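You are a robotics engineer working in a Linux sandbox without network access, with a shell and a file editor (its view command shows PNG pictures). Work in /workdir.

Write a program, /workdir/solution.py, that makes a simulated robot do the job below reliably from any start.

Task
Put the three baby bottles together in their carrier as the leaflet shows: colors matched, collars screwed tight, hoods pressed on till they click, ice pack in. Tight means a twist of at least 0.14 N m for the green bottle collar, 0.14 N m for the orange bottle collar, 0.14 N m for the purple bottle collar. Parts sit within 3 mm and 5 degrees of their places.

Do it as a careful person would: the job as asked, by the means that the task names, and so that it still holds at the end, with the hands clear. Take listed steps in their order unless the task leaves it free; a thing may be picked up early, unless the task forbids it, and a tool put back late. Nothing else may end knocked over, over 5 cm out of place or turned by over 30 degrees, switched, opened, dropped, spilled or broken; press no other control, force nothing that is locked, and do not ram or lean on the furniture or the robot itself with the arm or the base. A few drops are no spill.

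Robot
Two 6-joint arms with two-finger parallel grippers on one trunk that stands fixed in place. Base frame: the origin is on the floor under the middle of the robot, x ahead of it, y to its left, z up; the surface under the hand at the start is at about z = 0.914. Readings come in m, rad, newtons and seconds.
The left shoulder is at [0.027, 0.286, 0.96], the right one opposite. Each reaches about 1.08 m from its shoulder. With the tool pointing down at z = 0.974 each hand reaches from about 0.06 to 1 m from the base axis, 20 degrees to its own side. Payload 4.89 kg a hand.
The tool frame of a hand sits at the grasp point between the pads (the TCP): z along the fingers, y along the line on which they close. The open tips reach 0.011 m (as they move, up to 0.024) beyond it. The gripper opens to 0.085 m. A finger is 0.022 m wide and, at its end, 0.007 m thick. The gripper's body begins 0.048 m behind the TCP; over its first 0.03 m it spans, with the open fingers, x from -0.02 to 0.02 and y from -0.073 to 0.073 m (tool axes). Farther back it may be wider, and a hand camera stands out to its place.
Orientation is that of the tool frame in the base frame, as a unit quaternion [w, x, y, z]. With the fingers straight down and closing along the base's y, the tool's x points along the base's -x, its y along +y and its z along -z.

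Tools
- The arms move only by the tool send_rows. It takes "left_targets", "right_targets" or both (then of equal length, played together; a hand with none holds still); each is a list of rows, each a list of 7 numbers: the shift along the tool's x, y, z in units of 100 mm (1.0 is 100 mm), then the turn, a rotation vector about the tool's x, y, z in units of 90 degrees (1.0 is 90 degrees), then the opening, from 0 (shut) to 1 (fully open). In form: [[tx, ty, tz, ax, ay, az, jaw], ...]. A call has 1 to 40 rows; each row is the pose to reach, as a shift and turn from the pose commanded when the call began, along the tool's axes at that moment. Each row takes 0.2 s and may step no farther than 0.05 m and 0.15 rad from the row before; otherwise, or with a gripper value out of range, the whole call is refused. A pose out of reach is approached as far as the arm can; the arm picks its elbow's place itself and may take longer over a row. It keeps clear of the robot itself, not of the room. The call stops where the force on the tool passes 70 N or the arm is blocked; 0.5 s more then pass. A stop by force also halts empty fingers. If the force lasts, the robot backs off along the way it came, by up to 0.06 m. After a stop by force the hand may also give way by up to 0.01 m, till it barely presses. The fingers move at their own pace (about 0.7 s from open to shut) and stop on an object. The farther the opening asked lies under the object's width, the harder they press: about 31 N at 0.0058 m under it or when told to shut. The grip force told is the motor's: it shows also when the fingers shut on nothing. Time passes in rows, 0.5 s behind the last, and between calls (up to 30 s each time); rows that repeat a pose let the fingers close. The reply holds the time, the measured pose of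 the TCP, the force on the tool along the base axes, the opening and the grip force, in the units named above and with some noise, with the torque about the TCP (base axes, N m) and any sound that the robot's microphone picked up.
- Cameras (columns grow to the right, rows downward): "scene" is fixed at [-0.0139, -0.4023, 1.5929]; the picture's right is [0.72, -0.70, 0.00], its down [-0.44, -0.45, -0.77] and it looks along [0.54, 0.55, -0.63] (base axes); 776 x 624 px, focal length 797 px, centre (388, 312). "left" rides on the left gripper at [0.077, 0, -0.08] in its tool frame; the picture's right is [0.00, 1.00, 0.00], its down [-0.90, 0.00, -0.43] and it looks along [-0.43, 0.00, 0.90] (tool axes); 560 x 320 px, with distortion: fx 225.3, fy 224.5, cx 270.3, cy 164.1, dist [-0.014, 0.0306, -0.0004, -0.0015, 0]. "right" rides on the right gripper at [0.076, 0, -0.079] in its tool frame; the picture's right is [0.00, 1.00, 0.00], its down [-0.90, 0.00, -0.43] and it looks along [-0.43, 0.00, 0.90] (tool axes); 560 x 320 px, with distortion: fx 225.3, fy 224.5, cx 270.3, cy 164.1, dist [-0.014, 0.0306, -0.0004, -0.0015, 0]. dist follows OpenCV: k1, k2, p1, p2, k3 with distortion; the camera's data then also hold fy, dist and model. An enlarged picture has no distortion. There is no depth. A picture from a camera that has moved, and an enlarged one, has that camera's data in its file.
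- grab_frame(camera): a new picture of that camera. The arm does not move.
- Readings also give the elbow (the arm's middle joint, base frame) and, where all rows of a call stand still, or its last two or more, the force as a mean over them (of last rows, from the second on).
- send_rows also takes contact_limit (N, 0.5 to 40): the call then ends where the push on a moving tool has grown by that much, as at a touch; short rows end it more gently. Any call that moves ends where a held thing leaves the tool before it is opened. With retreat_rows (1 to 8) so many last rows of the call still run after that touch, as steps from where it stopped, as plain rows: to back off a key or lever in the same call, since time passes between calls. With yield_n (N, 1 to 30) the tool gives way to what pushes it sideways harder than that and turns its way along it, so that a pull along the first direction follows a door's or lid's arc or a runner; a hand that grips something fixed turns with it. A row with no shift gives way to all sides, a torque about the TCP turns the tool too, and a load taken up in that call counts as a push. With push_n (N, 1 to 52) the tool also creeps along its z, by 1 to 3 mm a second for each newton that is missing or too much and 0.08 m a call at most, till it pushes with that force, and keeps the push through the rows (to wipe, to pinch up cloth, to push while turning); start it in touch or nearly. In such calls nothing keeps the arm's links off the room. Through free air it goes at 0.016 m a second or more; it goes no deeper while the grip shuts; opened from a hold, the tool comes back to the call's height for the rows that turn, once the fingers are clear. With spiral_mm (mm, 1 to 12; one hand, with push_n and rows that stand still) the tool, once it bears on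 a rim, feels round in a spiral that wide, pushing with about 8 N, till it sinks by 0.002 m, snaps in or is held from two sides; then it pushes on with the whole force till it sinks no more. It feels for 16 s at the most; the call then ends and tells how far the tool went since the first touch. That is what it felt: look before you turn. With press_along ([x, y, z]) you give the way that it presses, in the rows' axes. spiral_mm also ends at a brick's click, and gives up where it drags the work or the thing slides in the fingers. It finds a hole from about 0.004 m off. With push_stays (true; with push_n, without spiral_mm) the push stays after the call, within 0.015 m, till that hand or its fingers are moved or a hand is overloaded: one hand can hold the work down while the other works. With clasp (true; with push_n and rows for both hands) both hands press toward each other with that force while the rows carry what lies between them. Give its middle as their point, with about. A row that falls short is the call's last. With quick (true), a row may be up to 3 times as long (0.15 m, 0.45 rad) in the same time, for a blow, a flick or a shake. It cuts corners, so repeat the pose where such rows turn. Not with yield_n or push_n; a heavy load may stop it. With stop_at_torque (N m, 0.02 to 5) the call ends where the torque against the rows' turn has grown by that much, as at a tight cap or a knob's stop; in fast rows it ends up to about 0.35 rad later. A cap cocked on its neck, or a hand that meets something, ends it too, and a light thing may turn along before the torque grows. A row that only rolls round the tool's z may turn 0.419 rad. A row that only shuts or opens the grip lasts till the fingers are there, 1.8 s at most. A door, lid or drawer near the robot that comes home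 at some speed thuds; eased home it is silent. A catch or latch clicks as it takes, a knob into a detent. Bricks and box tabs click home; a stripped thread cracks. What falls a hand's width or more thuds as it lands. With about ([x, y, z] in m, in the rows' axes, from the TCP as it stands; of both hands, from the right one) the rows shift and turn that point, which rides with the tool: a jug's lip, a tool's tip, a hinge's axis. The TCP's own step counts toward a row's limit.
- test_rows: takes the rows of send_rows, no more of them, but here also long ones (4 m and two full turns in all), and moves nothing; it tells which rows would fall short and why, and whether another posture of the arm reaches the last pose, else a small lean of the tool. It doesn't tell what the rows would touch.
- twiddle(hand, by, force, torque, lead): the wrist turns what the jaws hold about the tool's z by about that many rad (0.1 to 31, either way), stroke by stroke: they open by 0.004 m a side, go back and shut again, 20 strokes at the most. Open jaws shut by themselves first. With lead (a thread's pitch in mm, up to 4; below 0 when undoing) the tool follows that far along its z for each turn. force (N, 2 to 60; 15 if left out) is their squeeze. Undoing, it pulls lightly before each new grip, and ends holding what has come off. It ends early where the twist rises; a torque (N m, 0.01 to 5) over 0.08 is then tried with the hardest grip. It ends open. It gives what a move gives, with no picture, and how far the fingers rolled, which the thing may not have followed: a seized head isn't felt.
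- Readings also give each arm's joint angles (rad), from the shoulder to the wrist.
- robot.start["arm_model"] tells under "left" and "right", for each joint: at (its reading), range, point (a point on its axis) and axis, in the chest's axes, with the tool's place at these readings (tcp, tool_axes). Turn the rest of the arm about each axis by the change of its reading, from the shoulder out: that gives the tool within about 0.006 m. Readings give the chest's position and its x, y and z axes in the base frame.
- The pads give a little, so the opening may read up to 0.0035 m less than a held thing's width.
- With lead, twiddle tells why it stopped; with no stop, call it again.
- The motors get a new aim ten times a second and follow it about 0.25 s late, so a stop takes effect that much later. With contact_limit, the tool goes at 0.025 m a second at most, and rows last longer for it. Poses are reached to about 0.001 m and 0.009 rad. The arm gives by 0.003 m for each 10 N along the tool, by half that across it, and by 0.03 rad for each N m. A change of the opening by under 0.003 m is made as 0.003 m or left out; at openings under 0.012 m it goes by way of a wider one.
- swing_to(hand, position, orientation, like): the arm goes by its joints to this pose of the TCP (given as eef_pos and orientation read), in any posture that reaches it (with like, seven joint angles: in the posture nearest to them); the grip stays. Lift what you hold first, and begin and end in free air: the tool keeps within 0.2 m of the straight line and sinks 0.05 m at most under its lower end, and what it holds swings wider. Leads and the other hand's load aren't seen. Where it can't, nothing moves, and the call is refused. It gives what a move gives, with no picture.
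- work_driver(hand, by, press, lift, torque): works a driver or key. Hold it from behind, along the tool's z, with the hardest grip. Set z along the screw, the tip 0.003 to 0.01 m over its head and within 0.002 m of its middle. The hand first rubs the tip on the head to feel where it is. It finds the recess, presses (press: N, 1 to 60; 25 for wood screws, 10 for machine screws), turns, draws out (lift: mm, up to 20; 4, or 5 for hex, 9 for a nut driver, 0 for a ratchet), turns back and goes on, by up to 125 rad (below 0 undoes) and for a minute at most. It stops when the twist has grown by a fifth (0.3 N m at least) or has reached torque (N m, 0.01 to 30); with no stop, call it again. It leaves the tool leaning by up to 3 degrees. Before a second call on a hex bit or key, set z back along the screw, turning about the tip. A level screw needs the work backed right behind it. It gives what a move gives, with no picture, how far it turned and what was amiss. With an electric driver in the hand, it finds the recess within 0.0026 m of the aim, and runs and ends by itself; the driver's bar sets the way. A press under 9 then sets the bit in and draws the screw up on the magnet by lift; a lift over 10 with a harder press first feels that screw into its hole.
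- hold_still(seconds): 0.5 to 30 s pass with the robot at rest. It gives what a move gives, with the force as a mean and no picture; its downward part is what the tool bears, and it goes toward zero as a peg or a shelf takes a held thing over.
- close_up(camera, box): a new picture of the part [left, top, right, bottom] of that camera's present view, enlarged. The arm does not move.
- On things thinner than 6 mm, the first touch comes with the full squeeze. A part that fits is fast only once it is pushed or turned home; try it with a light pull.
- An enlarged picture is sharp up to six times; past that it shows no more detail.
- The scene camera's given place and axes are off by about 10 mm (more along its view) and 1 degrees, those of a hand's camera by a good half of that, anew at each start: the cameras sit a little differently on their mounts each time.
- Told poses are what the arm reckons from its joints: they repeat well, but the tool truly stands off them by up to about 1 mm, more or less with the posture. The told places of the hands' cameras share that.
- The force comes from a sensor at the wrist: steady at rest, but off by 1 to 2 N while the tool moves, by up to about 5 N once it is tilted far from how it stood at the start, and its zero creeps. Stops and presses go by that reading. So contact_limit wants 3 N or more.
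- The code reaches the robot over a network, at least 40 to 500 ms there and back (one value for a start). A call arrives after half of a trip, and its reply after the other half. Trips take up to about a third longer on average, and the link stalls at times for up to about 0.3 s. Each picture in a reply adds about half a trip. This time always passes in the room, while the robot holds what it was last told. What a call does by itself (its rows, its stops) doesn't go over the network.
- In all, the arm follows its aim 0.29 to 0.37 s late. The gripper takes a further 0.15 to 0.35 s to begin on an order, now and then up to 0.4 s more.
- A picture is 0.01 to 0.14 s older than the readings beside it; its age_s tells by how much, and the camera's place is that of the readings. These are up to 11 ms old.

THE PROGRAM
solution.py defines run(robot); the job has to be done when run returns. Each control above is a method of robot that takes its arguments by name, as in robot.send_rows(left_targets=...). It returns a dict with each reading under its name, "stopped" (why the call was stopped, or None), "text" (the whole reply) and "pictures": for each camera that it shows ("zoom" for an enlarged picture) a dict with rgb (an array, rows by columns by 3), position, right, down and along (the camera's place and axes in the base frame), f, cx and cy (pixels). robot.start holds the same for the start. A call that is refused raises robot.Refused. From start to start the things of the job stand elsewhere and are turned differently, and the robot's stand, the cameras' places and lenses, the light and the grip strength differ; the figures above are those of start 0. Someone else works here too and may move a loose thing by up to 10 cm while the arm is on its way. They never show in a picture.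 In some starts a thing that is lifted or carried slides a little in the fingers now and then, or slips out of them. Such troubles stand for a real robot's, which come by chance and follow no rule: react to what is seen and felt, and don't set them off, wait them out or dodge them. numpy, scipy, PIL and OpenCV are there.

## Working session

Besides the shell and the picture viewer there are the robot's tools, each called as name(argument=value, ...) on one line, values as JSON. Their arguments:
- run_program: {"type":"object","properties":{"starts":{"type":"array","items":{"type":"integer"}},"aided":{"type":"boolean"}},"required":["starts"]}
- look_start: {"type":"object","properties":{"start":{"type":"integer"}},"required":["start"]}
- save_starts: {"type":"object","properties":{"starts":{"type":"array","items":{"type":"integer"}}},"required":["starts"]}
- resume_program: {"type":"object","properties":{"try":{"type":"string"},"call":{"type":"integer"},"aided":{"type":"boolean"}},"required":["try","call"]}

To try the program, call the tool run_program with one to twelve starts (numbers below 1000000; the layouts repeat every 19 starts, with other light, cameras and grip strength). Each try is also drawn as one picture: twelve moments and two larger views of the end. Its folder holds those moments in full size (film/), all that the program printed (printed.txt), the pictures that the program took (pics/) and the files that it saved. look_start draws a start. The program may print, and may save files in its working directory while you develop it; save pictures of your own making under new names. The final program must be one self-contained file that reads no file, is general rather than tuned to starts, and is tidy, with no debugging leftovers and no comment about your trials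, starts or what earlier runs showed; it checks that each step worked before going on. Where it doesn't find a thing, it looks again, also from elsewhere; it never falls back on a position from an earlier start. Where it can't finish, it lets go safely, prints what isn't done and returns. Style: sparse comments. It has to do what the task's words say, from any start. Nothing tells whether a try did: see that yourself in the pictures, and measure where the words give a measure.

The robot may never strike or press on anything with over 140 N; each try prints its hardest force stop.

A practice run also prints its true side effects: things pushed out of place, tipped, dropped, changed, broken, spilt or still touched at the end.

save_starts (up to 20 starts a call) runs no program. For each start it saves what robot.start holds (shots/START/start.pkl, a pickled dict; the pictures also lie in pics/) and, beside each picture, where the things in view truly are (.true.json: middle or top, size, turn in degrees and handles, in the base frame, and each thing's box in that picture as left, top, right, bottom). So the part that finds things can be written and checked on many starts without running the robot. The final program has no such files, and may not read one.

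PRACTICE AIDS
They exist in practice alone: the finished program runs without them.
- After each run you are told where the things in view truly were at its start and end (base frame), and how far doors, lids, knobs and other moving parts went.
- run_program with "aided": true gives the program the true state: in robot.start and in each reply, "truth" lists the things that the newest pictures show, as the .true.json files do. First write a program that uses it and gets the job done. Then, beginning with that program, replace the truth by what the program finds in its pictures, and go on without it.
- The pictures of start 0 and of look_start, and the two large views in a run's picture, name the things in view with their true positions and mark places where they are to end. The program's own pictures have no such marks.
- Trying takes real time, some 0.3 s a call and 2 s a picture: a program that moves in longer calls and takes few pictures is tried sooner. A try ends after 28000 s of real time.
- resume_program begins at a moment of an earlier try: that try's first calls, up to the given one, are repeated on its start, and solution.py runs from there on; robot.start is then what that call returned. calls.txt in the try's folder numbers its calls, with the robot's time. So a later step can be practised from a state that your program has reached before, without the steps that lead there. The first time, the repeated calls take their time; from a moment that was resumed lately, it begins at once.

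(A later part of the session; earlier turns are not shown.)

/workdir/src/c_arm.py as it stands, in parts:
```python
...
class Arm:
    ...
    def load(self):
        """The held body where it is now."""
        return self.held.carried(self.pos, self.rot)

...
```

run_program(starts=[126,127,128,129,130,131,132,133,134,135,136,137])

```text
start 126: the program ran to its end; ended at 1128 s after 692 calls; force stops 0; side effects: none; picture: runs/030_start126/film.png
truly, at the start (base frame, m): bottle carrier middle [0.567, 0.202, 0.932], turned -80.0 degrees; green travel bottle middle [0.537, 0.398, 0.969], turned -90.0 degrees; vent tube middle [0.509, 0.486, 0.977], turned -92.0 degrees; bottle nipple middle [0.406, -0.005, 0.934], turned -54.0 degrees; orange travel bottle middle [0.698, 0.385, 0.969], turned -102.0 degrees; vent tube middle [0.564, 0.484, 0.977], turned -92.0 degrees; bottle nipple middle [0.542, -0.001, 0.934], turned -88.0 degrees; purple travel bottle middle [0.43, 0.313, 0.969], turned -105.0 degrees; vent tube middle [0.619, 0.482, 0.977], turned -92.0 degrees; bottle nipple middle [0.597, 0.008, 0.934], turned -85.0 degrees; ice pack middle [0.405, 0.544, 0.951], turned -78.0 degrees; green bottle collar middle [0.627, -0.118, 0.924], turned -102.0 degrees; green bottle hood middle [0.538, -0.179, 0.937], turned -113.0 degrees; orange bottle collar middle [0.34, -0.054, 0.924], turned -100.0 degrees; orange bottle hood middle [0.65, -0.206, 0.937], turned -83.0 degrees; purple bottle collar middle [0.556, -0.081, 0.924], turned -87.0 degrees
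truly, at the end (base frame, m): bottle carrier middle [0.568, 0.202, 0.932], turned -80.0 degrees; green travel bottle middle [0.539, 0.276, 0.975], turned -81.0 degrees; vent tube middle [0.539, 0.276, 0.994], turned -108.0 degrees; orange travel bottle middle [0.552, 0.199, 0.975], turned -163.0 degrees; vent tube middle [0.564, 0.123, 0.994], turned -95.0 degrees; purple travel bottle middle [0.564, 0.122, 0.975], turned -112.0 degrees; vent tube middle [0.552, 0.199, 0.994], turned -103.0 degrees; ice pack middle [0.612, 0.209, 0.957], turned -80.0 degrees; green bottle collar middle [0.539, 0.276, 1.03], turned -113.0 degrees; green bottle hood middle [0.539, 0.276, 1.058], turned -103.0 degrees; orange bottle collar middle [0.552, 0.199, 1.03], turned -106.0 degrees; orange bottle hood middle [0.552, 0.199, 1.058], turned -71.0 degrees; purple bottle collar middle [0.564, 0.122, 1.03], turned -84.0 degrees; purple bottle hood middle [0.564, 0.122, 1.058], turned -101.0 degrees; vent drying stand middle [0.564, 0.484, 0.963], turned -92.0 degrees

start 127: the program ran to its end; ended at 1258 s after 709 calls; force stops 0; side effects: none; picture: runs/030_start127/film.png
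truly, at the start (base frame, m): bottle carrier middle [0.56, 0.172, 0.932], turned -105.0 degrees; green travel bottle middle [0.418, 0.312, 0.969], turned -90.0 degrees; vent tube middle [0.504, 0.491, 0.977], turned -84.0 degrees; bottle nipple middle [0.428, -0.022, 0.934], turned -78.0 degrees; orange travel bottle middle [0.601, 0.384, 0.969], turned -79.0 degrees; vent tube middle [0.558, 0.496, 0.977], turned -84.0 degrees; bottle nipple middle [0.543, -0.059, 0.934], turned -99.0 degrees; purple travel bottle middle [0.477, 0.39, 0.969], turned -114.0 degrees; vent tube middle [0.613, 0.502, 0.977], turned -84.0 degrees; bottle nipple middle [0.568, -0.002, 0.934], turned -81.0 degrees; ice pack middle [0.365, 0.517, 0.951], turned -98.0 degrees; green bottle collar middle [0.697, -0.015, 0.924], turned -118.0 degrees; green bottle hood middle [0.521, -0.209, 0.937], turned -111.0 degrees; orange bottle collar middle [0.34, 0.025, 0.924], turned -101.0 degrees; orange bottle hood middle [0.714, -0.171, 0.937], turned -69.0 degrees; purple bottle collar middle [0.476, -0.09, 0.924], turned -125.0 degrees
truly, at the end (base frame, m): bottle carrier middle [0.56, 0.172, 0.932], turned -105.0 degrees; green travel bottle middle [0.563, 0.252, 0.975], turned -72.0 degrees; vent tube middle [0.523, 0.1, 0.994], turned -118.0 degrees; orange travel bottle middle [0.544, 0.177, 0.975], turned -46.0 degrees; vent tube middle [0.543, 0.177, 0.994], turned -112.0 degrees; purple travel bottle middle [0.523, 0.101, 0.975], turned -148.0 degrees; vent tube middle [0.563, 0.253, 0.994], turned -125.0 degrees; ice pack middle [0.603, 0.162, 0.957], turned -105.0 degrees; green bottle collar middle [0.563, 0.252, 1.03], turned -150.0 degrees; green bottle hood middle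 [0.563, 0.252, 1.058], turned -142.0 degrees; orange bottle collar middle [0.544, 0.177, 1.03], turned -118.0 degrees; orange bottle hood middle [0.544, 0.177, 1.058], turned -84.0 degrees; purple bottle collar middle [0.523, 0.101, 1.03], turned -150.0 degrees; purple bottle hood middle [0.523, 0.101, 1.058], turned -54.0 degrees; vent drying stand middle [0.559, 0.496, 0.963], turned -84.0 degrees

start 128: the program ran to its end; ended at 1255 s after 682 calls; force stops 0; side effects: none; picture: runs/030_start128/film.png
truly, at the start (base frame, m): bottle carrier middle [0.537, 0.2, 0.932], turned -74.0 degrees; green travel bottle middle [0.535, 0.398, 0.969], turned -76.0 degrees; vent tube middle [0.594, 0.512, 0.977], turned -75.0 degrees; bottle nipple middle [0.342, 0.076, 0.934], turned -117.0 degrees; orange travel bottle middle [0.678, 0.393, 0.969], turned -65.0 degrees; vent tube middle [0.647, 0.526, 0.977], turned -75.0 degrees; bottle nipple middle [0.419, 0.008, 0.934], turned -84.0 degrees; purple travel bottle middle [0.447, 0.407, 0.969], turned -118.0 degrees; vent tube middle [0.7, 0.54, 0.977], turned -75.0 degrees; bottle nipple middle [0.619, -0.027, 0.934], turned -96.0 degrees; ice pack middle [0.377, 0.401, 0.951], turned -88.0 degrees; green bottle collar middle [0.644, -0.101, 0.924], turned -68.0 degrees; green bottle hood middle [0.511, -0.161, 0.937], turned -86.0 degrees; orange bottle collar middle [0.354, -0.006, 0.924], turned -113.0 degrees; orange bottle hood middle [0.668, -0.187, 0.937], turned -114.0 degrees; purple bottle collar middle [0.486, -0.078, 0.924], turned -81.0 degrees
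truly, at the end (base frame, m): bottle carrier middle [0.537, 0.2, 0.932], turned -74.0 degrees; green travel bottle middle [0.499, 0.271, 0.975], turned -111.0 degrees; vent tube middle [0.543, 0.12, 0.994], turned -70.0 degrees; orange travel bottle middle [0.52, 0.195, 0.975], turned -15.0 degrees; vent tube middle [0.52, 0.195, 0.994], turned -70.0 degrees; purple travel bottle middle [0.542, 0.12, 0.975], turned -111.0 degrees; ice pack middle [0.581, 0.213, 0.957], turned -74.0 degrees; green bottle collar middle [0.499, 0.271, 1.03], turned -38.0 degrees; green bottle hood middle [0.499, 0.271, 1.058], turned -70.0 degrees; orange bottle collar middle [0.52, 0.195, 1.03], turned -91.0 degrees; orange bottle hood middle [0.52, 0.195, 1.058], turned -143.0 degrees; purple bottle collar middle [0.542, 0.12, 1.03], turned -48.0 degrees; purple bottle hood middle [0.542, 0.12, 1.058], turned -71.0 degrees

start 129: the program ran to its end; ended at 1219 s after 660 calls; force stops 0; side effects: none; picture: runs/030_start129/film.png
truly, at the start (base frame, m): bottle carrier middle [0.493, 0.161, 0.932], turned -113.0 degrees; green travel bottle middle [0.507, 0.402, 0.969], turned -73.0 degrees; vent tube middle [0.619, 0.519, 0.977], turned -110.0 degrees; bottle nipple middle [0.427, -0.025, 0.934], turned -106.0 degrees; orange travel bottle middle [0.711, 0.325, 0.969], turned -68.0 degrees; vent tube middle [0.67, 0.501, 0.977], turned -110.0 degrees; bottle nipple middle [0.493, -0.011, 0.934], turned -82.0 degrees; purple travel bottle middle [0.377, 0.405, 0.969], turned -129.0 degrees; vent tube middle [0.722, 0.482, 0.977], turned -110.0 degrees; bottle nipple middle [0.623, -0.011, 0.934], turned -85.0 degrees; ice pack middle [0.46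, 0.535, 0.951], turned -87.0 degrees; green bottle collar middle [0.631, -0.076, 0.924], turned -90.0 degrees; green bottle hood middle [0.545, -0.164, 0.937], turned -91.0 degrees; orange bottle collar middle [0.451, -0.102, 0.924], turned -60.0 degrees; orange bottle hood middle [0.607, -0.222, 0.937], turned -95.0 degrees; purple bottle collar middle [0.535, -0.089, 0.924], turned -102.0 degrees
truly, at the end (base frame, m): bottle carrier middle [0.493, 0.161, 0.932], turned -113.0 degrees; green travel bottle middle [0.509, 0.239, 0.975], turned -54.0 degrees; vent tube middle [0.477, 0.168, 0.994], turned -147.0 degrees; orange travel bottle middle [0.478, 0.168, 0.975], turned -63.0 degrees; vent tube middle [0.509, 0.24, 0.994], turned -135.0 degrees; purple travel bottle middle [0.447, 0.096, 0.975], turned -159.0 degrees; vent tube middle [0.446, 0.097, 0.994], turned -139.0 degrees; ice pack middle [0.534, 0.142, 0.957], turned -113.0 degrees; green bottle collar middle [0.509, 0.239, 1.03], turned -106.0 degrees; green bottle hood middle [0.509, 0.239, 1.058], turned -114.0 degrees; orange bottle collar middle [0.478, 0.168, 1.03], turned -94.0 degrees; orange bottle hood middle [0.478, 0.168, 1.058], turned -118.0 degrees; purple bottle collar middle [0.447, 0.096, 1.03], turned -75.0 degrees; purple bottle hood middle [0.447, 0.096, 1.058], turned -98.0 degrees

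start 130: the program ran to its end; ended at 1418 s after 700 calls; force stops 0; side effects: none; picture: runs/030_start130/film.png
truly, at the start (base frame, m): bottle carrier middle [0.558, 0.189, 0.932], turned -91.0 degrees; green travel bottle middle [0.436, 0.309, 0.969], turned -93.0 degrees; vent tube middle [0.492, 0.55, 0.977], turned -98.0 degrees; bottle nipple middle [0.343, 0.017, 0.934], turned -63.0 degrees; orange travel bottle middle [0.567, 0.429, 0.969], turned -94.0 degrees; vent tube middle [0.547, 0.543, 0.977], turned -98.0 degrees; bottle nipple middle [0.467, 0.008, 0.934], turned -90.0 degrees; purple travel bottle middle [0.419, 0.421, 0.969], turned -91.0 degrees; vent tube middle [0.601, 0.536, 0.977], turned -98.0 degrees; bottle nipple middle [0.686, -0.002, 0.934], turned -62.0 degrees; ice pack middle [0.394, 0.535, 0.951], turned -103.0 degrees; green bottle collar middle [0.602, -0.099, 0.924], turned -94.0 degrees; green bottle hood middle [0.532, -0.159, 0.937], turned -81.0 degrees; orange bottle collar middle [0.393, -0.085, 0.924], turned -85.0 degrees; orange bottle hood middle [0.724, -0.07, 0.937], turned -110.0 degrees; purple bottle collar middle [0.533, -0.075, 0.924], turned -84.0 degrees
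truly, at the end (base frame, m): bottle carrier middle [0.558, 0.189, 0.932], turned -91.0 degrees; green travel bottle middle [0.542, 0.266, 0.975], turned -60.0 degrees; vent tube middle [0.538, 0.109, 0.994], turned -109.0 degrees; orange travel bottle middle [0.54, 0.188, 0.975], turned -40.0 degrees; vent tube middle [0.54, 0.188, 0.994], turned -93.0 degrees; purple travel bottle middle [0.538, 0.11, 0.975], turned -103.0 degrees; vent tube middle [0.543, 0.266, 0.994], turned -106.0 degrees; ice pack middle [0.603, 0.188, 0.957], turned -91.0 degrees; green bottle hood middle [0.542, 0.266, 1.058], turned -80.0 degrees; orange bottle collar middle [0.54, 0.188, 1.03], turned -65.0 degrees; orange bottle hood middle [0.54, 0.188, 1.058], turned -110.0 degrees; purple bottle collar middle [0.538, 0.11, 1.03], turned -85.0 degrees; purple bottle hood middle [0.538, 0.11, 1.058], turned -115.0 degrees; vent drying stand middle [0.547, 0.543, 0.963], turned -98.0 degrees

start 131: the program ran to its end; ended at 1178 s after 709 calls; force stops 0; side effects: none; picture: runs/030_start131/film.png
truly, at the start (base frame, m): bottle carrier middle [0.472, 0.175, 0.932], turned -78.0 degrees; green travel bottle middle [0.52, 0.366, 0.969], turned -71.0 degrees; vent tube middle [0.5, 0.498, 0.977], turned -89.0 degrees; bottle nipple middle [0.434, -0.01, 0.934], turned -73.0 degrees; orange travel bottle middle [0.642, 0.311, 0.969], turned -74.0 degrees; vent tube middle [0.555, 0.499, 0.977], turned -89.0 degrees; bottle nipple middle [0.539, -0.023, 0.934], turned -103.0 degrees; purple travel bottle middle [0.428, 0.358, 0.969], turned -90.0 degrees; vent tube middle [0.61, 0.501, 0.977], turned -89.0 degrees; bottle nipple middle [0.613,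 -0.004, 0.934], turned -89.0 degrees; ice pack middle [0.369, 0.496, 0.951], turned -97.0 degrees; green bottle collar middle [0.603, -0.084, 0.924], turned -101.0 degrees; green bottle hood middle [0.519, -0.157, 0.937], turned -97.0 degrees; orange bottle collar middle [0.439, -0.113, 0.924], turned -85.0 degrees; orange bottle hood middle [0.728, -0.088, 0.937], turned -117.0 degrees; purple bottle collar middle [0.512, -0.092, 0.924], turned -84.0 degrees
truly, at the end (base frame, m): bottle carrier middle [0.473, 0.175, 0.932], turned -78.0 degrees; green travel bottle middle [0.441, 0.249, 0.975], turned -112.0 degrees; vent tube middle [0.471, 0.096, 0.994], turned -89.0 degrees; orange travel bottle middle [0.457, 0.172, 0.975], turned -119.0 degrees; vent tube middle [0.457, 0.172, 0.994], turned -80.0 degrees; purple travel bottle middle [0.471, 0.095, 0.975], turned -91.0 degrees; vent tube middle [0.44, 0.249, 0.994], turned -70.0 degrees; ice pack middle [0.517, 0.184, 0.957], turned -78.0 degrees; green bottle collar middle [0.441, 0.249, 1.03], turned -85.0 degrees; green bottle hood middle [0.441, 0.249, 1.058], turned -87.0 degrees; orange bottle collar middle [0.457, 0.172, 1.03], turned -75.0 degrees; orange bottle hood middle [0.457, 0.172, 1.058], turned -151.0 degrees; purple bottle collar middle [0.471, 0.095, 1.03], turned -20.0 degrees; purple bottle hood middle [0.471, 0.095, 1.058], turned -80.0 degrees; vent drying stand middle [0.555, 0.499, 0.963], turned -89.0 degrees

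start 132: the program ran to its end; ended at 1309 s after 675 calls; force stops 0; side effects: none; picture: runs/030_start132/film.png
truly, at the start (base frame, m): bottle carrier middle [0.488, 0.193, 0.932], turned -80.0 degrees; green travel bottle middle [0.53, 0.383, 0.969], turned -79.0 degrees; vent tube middle [0.614, 0.538, 0.977], turned -117.0 degrees; bottle nipple middle [0.325, 0.082, 0.934], turned -96.0 degrees; orange travel bottle middle [0.613, 0.378, 0.969], turned -64.0 degrees; vent tube middle [0.663, 0.513, 0.977], turned -117.0 degrees; bottle nipple middle [0.54, -0.026, 0.934], turned -84.0 degrees; purple travel bottle middle [0.389, 0.414, 0.969], turned -61.0 degrees; vent tube middle [0.711, 0.488, 0.977], turned -117.0 degrees; bottle nipple middle [0.596, 0.0, 0.934], turned -86.0 degrees; ice pack middle [0.391, 0.525, 0.951], turned -75.0 degrees; green bottle collar middle [0.613, -0.09, 0.924], turned -99.0 degrees; green bottle hood middle [0.534, -0.201, 0.937], turned -116.0 degrees; orange bottle collar middle [0.379, -0.029, 0.924], turned -82.0 degrees; orange bottle hood middle [0.696, -0.134, 0.937], turned -79.0 degrees; purple bottle collar middle [0.536, -0.096, 0.924], turned -80.0 degrees
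truly, at the end (base frame, m): bottle carrier middle [0.488, 0.193, 0.932], turned -80.0 degrees; green travel bottle middle [0.458, 0.265, 0.975], turned -129.0 degrees; vent tube middle [0.47, 0.191, 0.994], turned -123.0 degrees; orange travel bottle middle [0.471, 0.19, 0.975], turned -113.0 degrees; vent tube middle [0.458, 0.266, 0.994], turned -121.0 degrees; purple travel bottle middle [0.485, 0.112, 0.975], turned -93.0 degrees; vent tube middle [0.485, 0.111, 0.994], turned -120.0 degrees; ice pack middle [0.532, 0.201, 0.957], turned -81.0 degrees; green bottle collar middle [0.458, 0.265, 1.03], turned -97.0 degrees; green bottle hood middle [0.458, 0.265, 1.058], turned -105.0 degrees; orange bottle collar middle [0.471, 0.19, 1.03], turned -77.0 degrees; orange bottle hood middle [0.471, 0.19, 1.058], turned -69.0 degrees; purple bottle collar middle [0.485, 0.112, 1.03], turned -70.0 degrees; purple bottle hood middle [0.485, 0.112, 1.058], turned -84.0 degrees

start 133: the program ran to its end; ended at 1291 s after 684 calls; force stops 0; side effects: none; picture: runs/030_start133/film.png
truly, at the start (base frame, m): bottle carrier middle [0.525, 0.189, 0.932], turned -64.0 degrees; green travel bottle middle [0.539, 0.429, 0.969], turned -109.0 degrees; vent tube middle [0.47, 0.545, 0.977], turned -92.0 degrees; bottle nipple middle [0.431, -0.004, 0.934], turned -91.0 degrees; orange travel bottle middle [0.624, 0.418, 0.969], turned -95.0 degrees; vent tube middle [0.525, 0.543, 0.977], turned -92.0 degrees; bottle nipple middle [0.523, -0.008, 0.934], turned -101.0 degrees; purple travel bottle middle [0.361, 0.392, 0.969], turned -80.0 degrees; vent tube middle [0.58, 0.541, 0.977], turned -92.0 degrees; bottle nipple middle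 [0.612, 0.008, 0.934], turned -77.0 degrees; ice pack middle [0.398, 0.537, 0.951], turned -93.0 degrees; green bottle collar middle [0.597, -0.069, 0.924], turned -92.0 degrees; green bottle hood middle [0.515, -0.175, 0.937], turned -84.0 degrees; orange bottle collar middle [0.349, -0.026, 0.924], turned -94.0 degrees; orange bottle hood middle [0.67, -0.16, 0.937], turned -113.0 degrees; purple bottle collar middle [0.42, -0.09, 0.924], turned -123.0 degrees
truly, at the end (base frame, m): bottle carrier middle [0.524, 0.189, 0.932], turned -65.0 degrees; green travel bottle middle [0.474, 0.253, 0.975], turned -117.0 degrees; vent tube middle [0.542, 0.112, 0.994], turned -73.0 degrees; orange travel bottle middle [0.509, 0.182, 0.975], turned -129.0 degrees; vent tube middle [0.508, 0.182, 0.994], turned -82.0 degrees; purple travel bottle middle [0.542, 0.112, 0.975], turned -65.0 degrees; ice pack middle [0.566, 0.209, 0.957], turned -65.0 degrees; green bottle hood middle [0.474, 0.253, 1.058], turned -58.0 degrees; orange bottle collar middle [0.509, 0.182, 1.03], turned -74.0 degrees; orange bottle hood middle [0.509, 0.182, 1.058], turned -86.0 degrees; purple bottle collar middle [0.542, 0.112, 1.03], turned -98.0 degrees; purple bottle hood middle [0.542, 0.112, 1.058], turned -33.0 degrees; vent drying stand middle [0.525, 0.543, 0.963], turned -92.0 degrees

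start 134: the program ran to its end; ended at 1302 s after 668 calls; force stops 0; side effects: none; picture: runs/030_start134/film.png
truly, at the start (base frame, m): bottle carrier middle [0.512, 0.196, 0.932], turned -84.0 degrees; green travel bottle middle [0.535, 0.421, 0.969], turned -102.0 degrees; vent tube middle [0.565, 0.529, 0.977], turned -81.0 degrees; bottle nipple middle [0.445, 0.005, 0.934], turned -99.0 degrees; orange travel bottle middle [0.645, 0.427, 0.969], turned -95.0 degrees; vent tube middle [0.619, 0.537, 0.977], turned -81.0 degrees; bottle nipple middle [0.512, -0.051, 0.934], turned -109.0 degrees; purple travel bottle middle [0.371, 0.392, 0.969], turned -77.0 degrees; vent tube middle [0.674, 0.545, 0.977], turned -81.0 degrees; bottle nipple middle [0.569, -0.029, 0.934], turned -78.0 degrees; ice pack middle [0.468, 0.499, 0.951], turned -93.0 degrees; green bottle collar middle [0.611, -0.113, 0.924], turned -60.0 degrees; green bottle hood middle [0.538, -0.189, 0.937], turned -76.0 degrees; orange bottle collar middle [0.366, -0.047, 0.924], turned -60.0 degrees; orange bottle hood middle [0.7, -0.141, 0.937], turned -96.0 degrees; purple bottle collar middle [0.444, -0.108, 0.924], turned -101.0 degrees
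truly, at the end (base frame, m): bottle carrier middle [0.512, 0.196, 0.932], turned -84.0 degrees; green travel bottle middle [0.488, 0.271, 0.975], turned -157.0 degrees; vent tube middle [0.504, 0.115, 0.994], turned -89.0 degrees; orange travel bottle middle [0.496, 0.194, 0.975], turned -144.0 degrees; vent tube middle [0.496, 0.193, 0.994], turned -86.0 degrees; purple travel bottle middle [0.503, 0.115, 0.975], turned -82.0 degrees; vent tube middle [0.487, 0.272, 0.994], turned -85.0 degrees; ice pack middle [0.556, 0.202, 0.957], turned -84.0 degrees; green bottle collar middle [0.488, 0.271, 1.03], turned -62.0 degrees; green bottle hood middle [0.488, 0.271, 1.058], turned -70.0 degrees; orange bottle collar middle [0.496, 0.194, 1.03], turned -53.0 degrees; orange bottle hood middle [0.496, 0.194, 1.058], turned -135.0 degrees; purple bottle collar middle [0.503, 0.115, 1.03], turned -97.0 degrees; purple bottle hood middle [0.503, 0.115, 1.058], turned -49.0 degrees; vent drying stand middle [0.619, 0.537, 0.963], turned -81.0 degrees

start 135: the program ran to its end; ended at 1258 s after 680 calls; force stops 0; side effects: none; picture: runs/030_start135/film.png
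truly, at the start (base frame, m): bottle carrier middle [0.503, 0.172, 0.932], turned -79.0 degrees; green travel bottle middle [0.532, 0.395, 0.969], turned -77.0 degrees; vent tube middle [0.499, 0.536, 0.977], turned -111.0 degrees; bottle nipple middle [0.338, 0.124, 0.934], turned -128.0 degrees; orange travel bottle middle [0.668, 0.353, 0.969], turned -74.0 degrees; vent tube middle [0.55, 0.516, 0.977], turned -111.0 degrees; bottle nipple middle [0.541, -0.003, 0.934], turned -119.0 degrees; purple travel bottle middle [0.412, 0.354, 0.969], turned -84.0 degrees; vent tube middle [0.602, 0.496, 0.977], turned -111.0 degrees; bottle nipple middle [0.622, -0.035, 0.934], turned -102.0 degrees; ice pack middle [0.416, 0.557, 0.951], turned -99.0 degrees; green bottle collar middle [0.605, -0.113, 0.924], turned -94.0 degrees; green bottle hood middle [0.508, -0.203, 0.937], turned -72.0 degrees; orange bottle collar middle [0.457, -0.087, 0.924], turned -99.0 degrees; orange bottle hood middle [0.598, -0.212, 0.937], turned -83.0 degrees; purple bottle collar middle [0.529, -0.088, 0.924], turned -104.0 degrees
truly, at the end (base frame, m): bottle carrier middle [0.5, 0.17, 0.932], turned -81.0 degrees; green travel bottle middle [0.471, 0.243, 0.975], turned -131.0 degrees; vent tube middle [0.494, 0.089, 0.994], turned -118.0 degrees; orange travel bottle middle [0.482, 0.168, 0.975], turned -120.0 degrees; vent tube middle [0.483, 0.168, 0.994], turned -115.0 degrees; purple travel bottle middle [0.495, 0.089, 0.975], turned -89.0 degrees; vent tube middle [0.472, 0.243, 0.994], turned -122.0 degrees; ice pack middle [0.545, 0.179, 0.957], turned -81.0 degrees; green bottle collar middle [0.471, 0.243, 1.03], turned -98.0 degrees; green bottle hood middle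 [0.471, 0.243, 1.058], turned -64.0 degrees; orange bottle collar middle [0.482, 0.168, 1.03], turned -89.0 degrees; orange bottle hood middle [0.482, 0.168, 1.058], turned -119.0 degrees; purple bottle collar middle [0.495, 0.089, 1.03], turned -98.0 degrees; purple bottle hood middle [0.495, 0.089, 1.058], turned -147.0 degrees; vent drying stand middle [0.55, 0.516, 0.963], turned -111.0 degrees

start 136: the program ran to its end; ended at 1464 s after 753 calls; force stops 0; side effects: none; picture: runs/030_start136/film.png
truly, at the start (base frame, m): bottle carrier middle [0.506, 0.194, 0.932], turned -112.0 degrees; green travel bottle middle [0.527, 0.387, 0.969], turned -91.0 degrees; vent tube middle [0.616, 0.493, 0.977], turned -100.0 degrees; bottle nipple middle [0.453, -0.023, 0.934], turned -117.0 degrees; orange travel bottle middle [0.672, 0.367, 0.969], turned -70.0 degrees; vent tube middle [0.671, 0.484, 0.977], turned -100.0 degrees; bottle nipple middle [0.536, -0.041, 0.934], turned -63.0 degrees; purple travel bottle middle [0.444, 0.403, 0.969], turned -125.0 degrees; vent tube middle [0.725, 0.475, 0.977], turned -100.0 degrees; bottle nipple middle [0.626, -0.027, 0.934], turned -94.0 degrees; ice pack middle [0.476, 0.522, 0.951], turned -121.0 degrees; green bottle collar middle [0.646, -0.09, 0.924], turned -83.0 degrees; green bottle hood middle [0.512, -0.217, 0.937], turned -107.0 degrees; orange bottle collar middle [0.41, -0.117, 0.924], turned -83.0 degrees; orange bottle hood middle [0.665, -0.206, 0.937], turned -101.0 degrees; purple bottle collar middle [0.522, -0.134, 0.924], turned -101.0 degrees
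truly, at the end (base frame, m): bottle carrier middle [0.506, 0.194, 0.932], turned -112.0 degrees; green travel bottle middle [0.52, 0.274, 0.975], turned -170.0 degrees; vent tube middle [0.491, 0.201, 0.994], turned -126.0 degrees; orange travel bottle middle [0.49, 0.202, 0.975], turned -52.0 degrees; vent tube middle [0.46, 0.13, 0.994], turned -136.0 degrees; purple travel bottle middle [0.46, 0.13, 0.975], turned -157.0 degrees; ice pack middle [0.548, 0.177, 0.957], turned -113.0 degrees; green bottle collar middle [0.52, 0.274, 1.03], turned -106.0 degrees; green bottle hood middle [0.52, 0.274, 1.058], turned -129.0 degrees; orange bottle collar middle [0.49, 0.202, 1.03], turned -99.0 degrees; orange bottle hood middle [0.49, 0.202, 1.058], turned -125.0 degrees; purple bottle collar middle [0.46, 0.13, 1.03], turned -155.0 degrees; purple bottle hood middle [0.46, 0.13, 1.058], turned -113.0 degrees

start 137: the program ran to its end; ended at 1122 s after 679 calls; force stops 0; side effects: none; picture: runs/030_start137/film.png
truly, at the start (base frame, m): bottle carrier middle [0.523, 0.18, 0.932], turned -83.0 degrees; green travel bottle middle [0.547, 0.383, 0.969], turned -110.0 degrees; vent tube middle [0.493, 0.495, 0.977], turned -56.0 degrees; bottle nipple middle [0.439, -0.037, 0.934], turned -68.0 degrees; orange travel bottle middle [0.725, 0.369, 0.969], turned -90.0 degrees; vent tube middle [0.539, 0.526, 0.977], turned -56.0 degrees; bottle nipple middle [0.513, 0.01, 0.934], turned -93.0 degrees; purple travel bottle middle [0.393, 0.305, 0.969], turned -103.0 degrees; vent tube middle [0.584, 0.557, 0.977], turned -56.0 degrees; bottle nipple middle [0.626, -0.021, 0.934], turned -93.0 degrees; ice pack middle [0.375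, 0.548, 0.951], turned -87.0 degrees; green bottle collar middle [0.673, -0.089, 0.924], turned -90.0 degrees; green bottle hood middle [0.512, -0.197, 0.937], turned -107.0 degrees; orange bottle collar middle [0.348, -0.016, 0.924], turned -65.0 degrees; orange bottle hood middle [0.696, -0.194, 0.937], turned -121.0 degrees; purple bottle collar middle [0.582, -0.081, 0.924], turned -81.0 degrees
truly, at the end (base frame, m): bottle carrier middle [0.523, 0.181, 0.932], turned -83.0 degrees; green travel bottle middle [0.497, 0.255, 0.975], turned -164.0 degrees; vent tube middle [0.516, 0.102, 0.994], turned -57.0 degrees; orange travel bottle middle [0.506, 0.179, 0.975], turned -51.0 degrees; vent tube middle [0.505, 0.178, 0.994], turned -62.0 degrees; purple travel bottle middle [0.516, 0.102, 0.975], turned -105.0 degrees; vent tube middle [0.497, 0.254, 0.994], turned -63.0 degrees; ice pack middle [0.569, 0.185, 0.957], turned -83.0 degrees; green bottle collar middle [0.497, 0.255, 1.03], turned -91.0 degrees; green bottle hood middle [0.497, 0.255, 1.058], turned -99.0 degrees; orange bottle collar middle [0.506, 0.179, 1.03], turned -62.0 degrees; orange bottle hood middle [0.506, 0.179, 1.058], turned -113.0 degrees; purple bottle collar middle [0.516, 0.102, 1.03], turned -71.0 degrees; purple bottle hood middle [0.516, 0.102, 1.058], turned -70.0 degrees; vent drying stand middle [0.539, 0.526, 0.963], turned -56.0 degrees
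ice pack: the ice pack did not stay in its place
```

```bash
cd /workdir; ls runs/030_start133 runs/030_start133/film; ls runs/030_start133/pics | wc -l; ls runs/030_start133/pics | tail -6; for s in $(seq 126 137); do echo $s $(cat runs/030_start$s/printed.txt); done
```

```text
runs/030_start133:
calls.txt
film
film.png
pics
printed.txt
solution.py

runs/030_start133/film:
00_0s.png
01_35s.png
02_96s.png
03_138s.png
04_195s.png
05_279s.png
06_433s.png
07_628s.png
08_784s.png
09_918s.png
10_1130s.png
11_1291s.png
230
727_left.json
727_left.png
729_left.json
729_left.png
737_left.json
737_left.png
126
127
128
129
130
131
132
133
134
135
136
137 ice pack: the ice pack did not stay in its place
```

View /workdir/runs/030_start133/film.png

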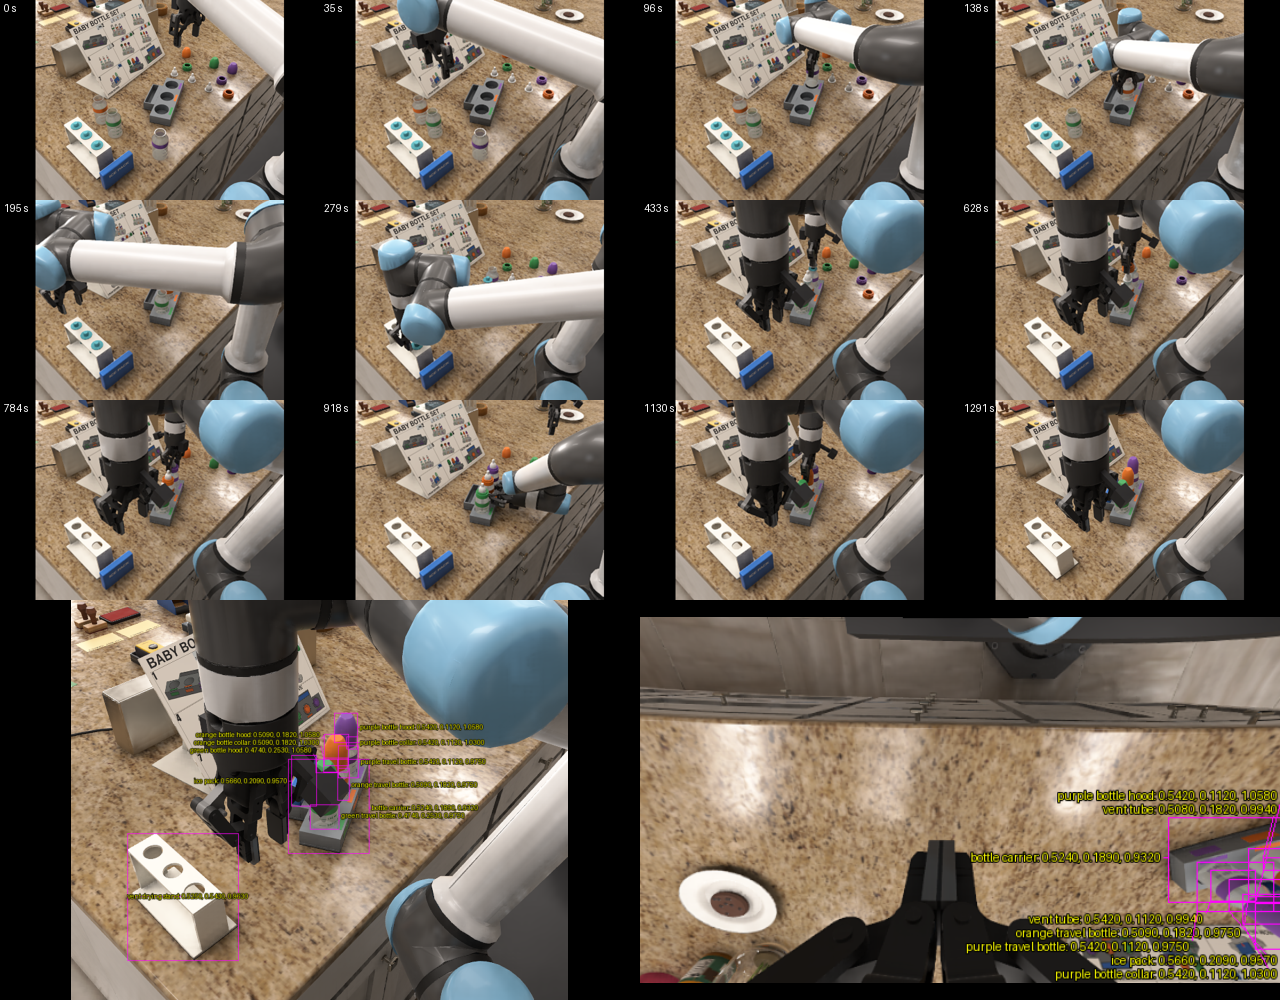

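```bash
cd /workdir; cat > dev/check.py <<'EOF'
import sys,glob,json,re,numpy as np,cv2
def run(d,car):
    P=[]
    for f in sorted(glob.glob(d+'/pics/*.json')):
        j=json.load(open(f))
        if 'scene' in f: continue
        P.append((f[:-5]+'.png',np.array(j['position']),np.array(j['right']),np.array(j['along'])))
    im=lambda p:cv2.imread(p[0])
    near=[i for i,p in enumerate(P) if i>12 and np.hypot(p[1][0]-car[0]+.08,p[1][1]-car[1])<.15]
    def teal(p):
        h=cv2.cvtColor(im(p),cv2.COLOR_BGR2HSV); return ((abs(h[...,0].astype(int)-92)<7)&(h[...,1]>110)).sum()
    away=[i for i,p in enumerate(P) if p[1][1]<0.06 and i>20]
    a=max(i for i in near if i<away[0] ) if away else near[0]
    return P,near,a
rows=[]
cars=json.loads(sys.argv[2])
for s,car in cars.items():
    d=glob.glob(f'/workdir/runs/{sys.argv[1]}_start{s}')[0]
    P,near,a=run(d,car)
    side=[i for i in near if 'right' in P[i][0] and abs(P[i][2][0])>0.72 and i>len(P)*.6]
    picks=[a,side[-1] if side else near[-12],len(P)-1]
    r=[cv2.resize(cv2.imread(P[i][0]),None,fx=.9,fy=.9,interpolation=cv2.INTER_AREA) for i in picks]
    for x,i in zip(r,picks): cv2.putText(x,f'{s} {P[i][0].split("/")[-1][:-4]}',(5,20),0,.6,(0,255,255),2)
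    rows.append(np.hstack(r))
for k in range(0,len(rows),4): cv2.imwrite(f'/tmp/check{k//4}.png',np.vstack(rows[k:k+4]))
EOF
python dev/check.py 030 '{"126":[0.567,0.202],"127":[0.56,0.172],"128":[0.537,0.2],"129":[0.493,0.161],"130":[0.558,0.189],"131":[0.472,0.175],"132":[0.488,0.193],"133":[0.525,0.189],"134":[0.512,0.196],"135":[0.503,0.172],"136":[0.506,0.194],"137":[0.523,0.18]}'; ls /tmp/check*
```

```text
/tmp/check0.png
/tmp/check1.png
/tmp/check2.png
```

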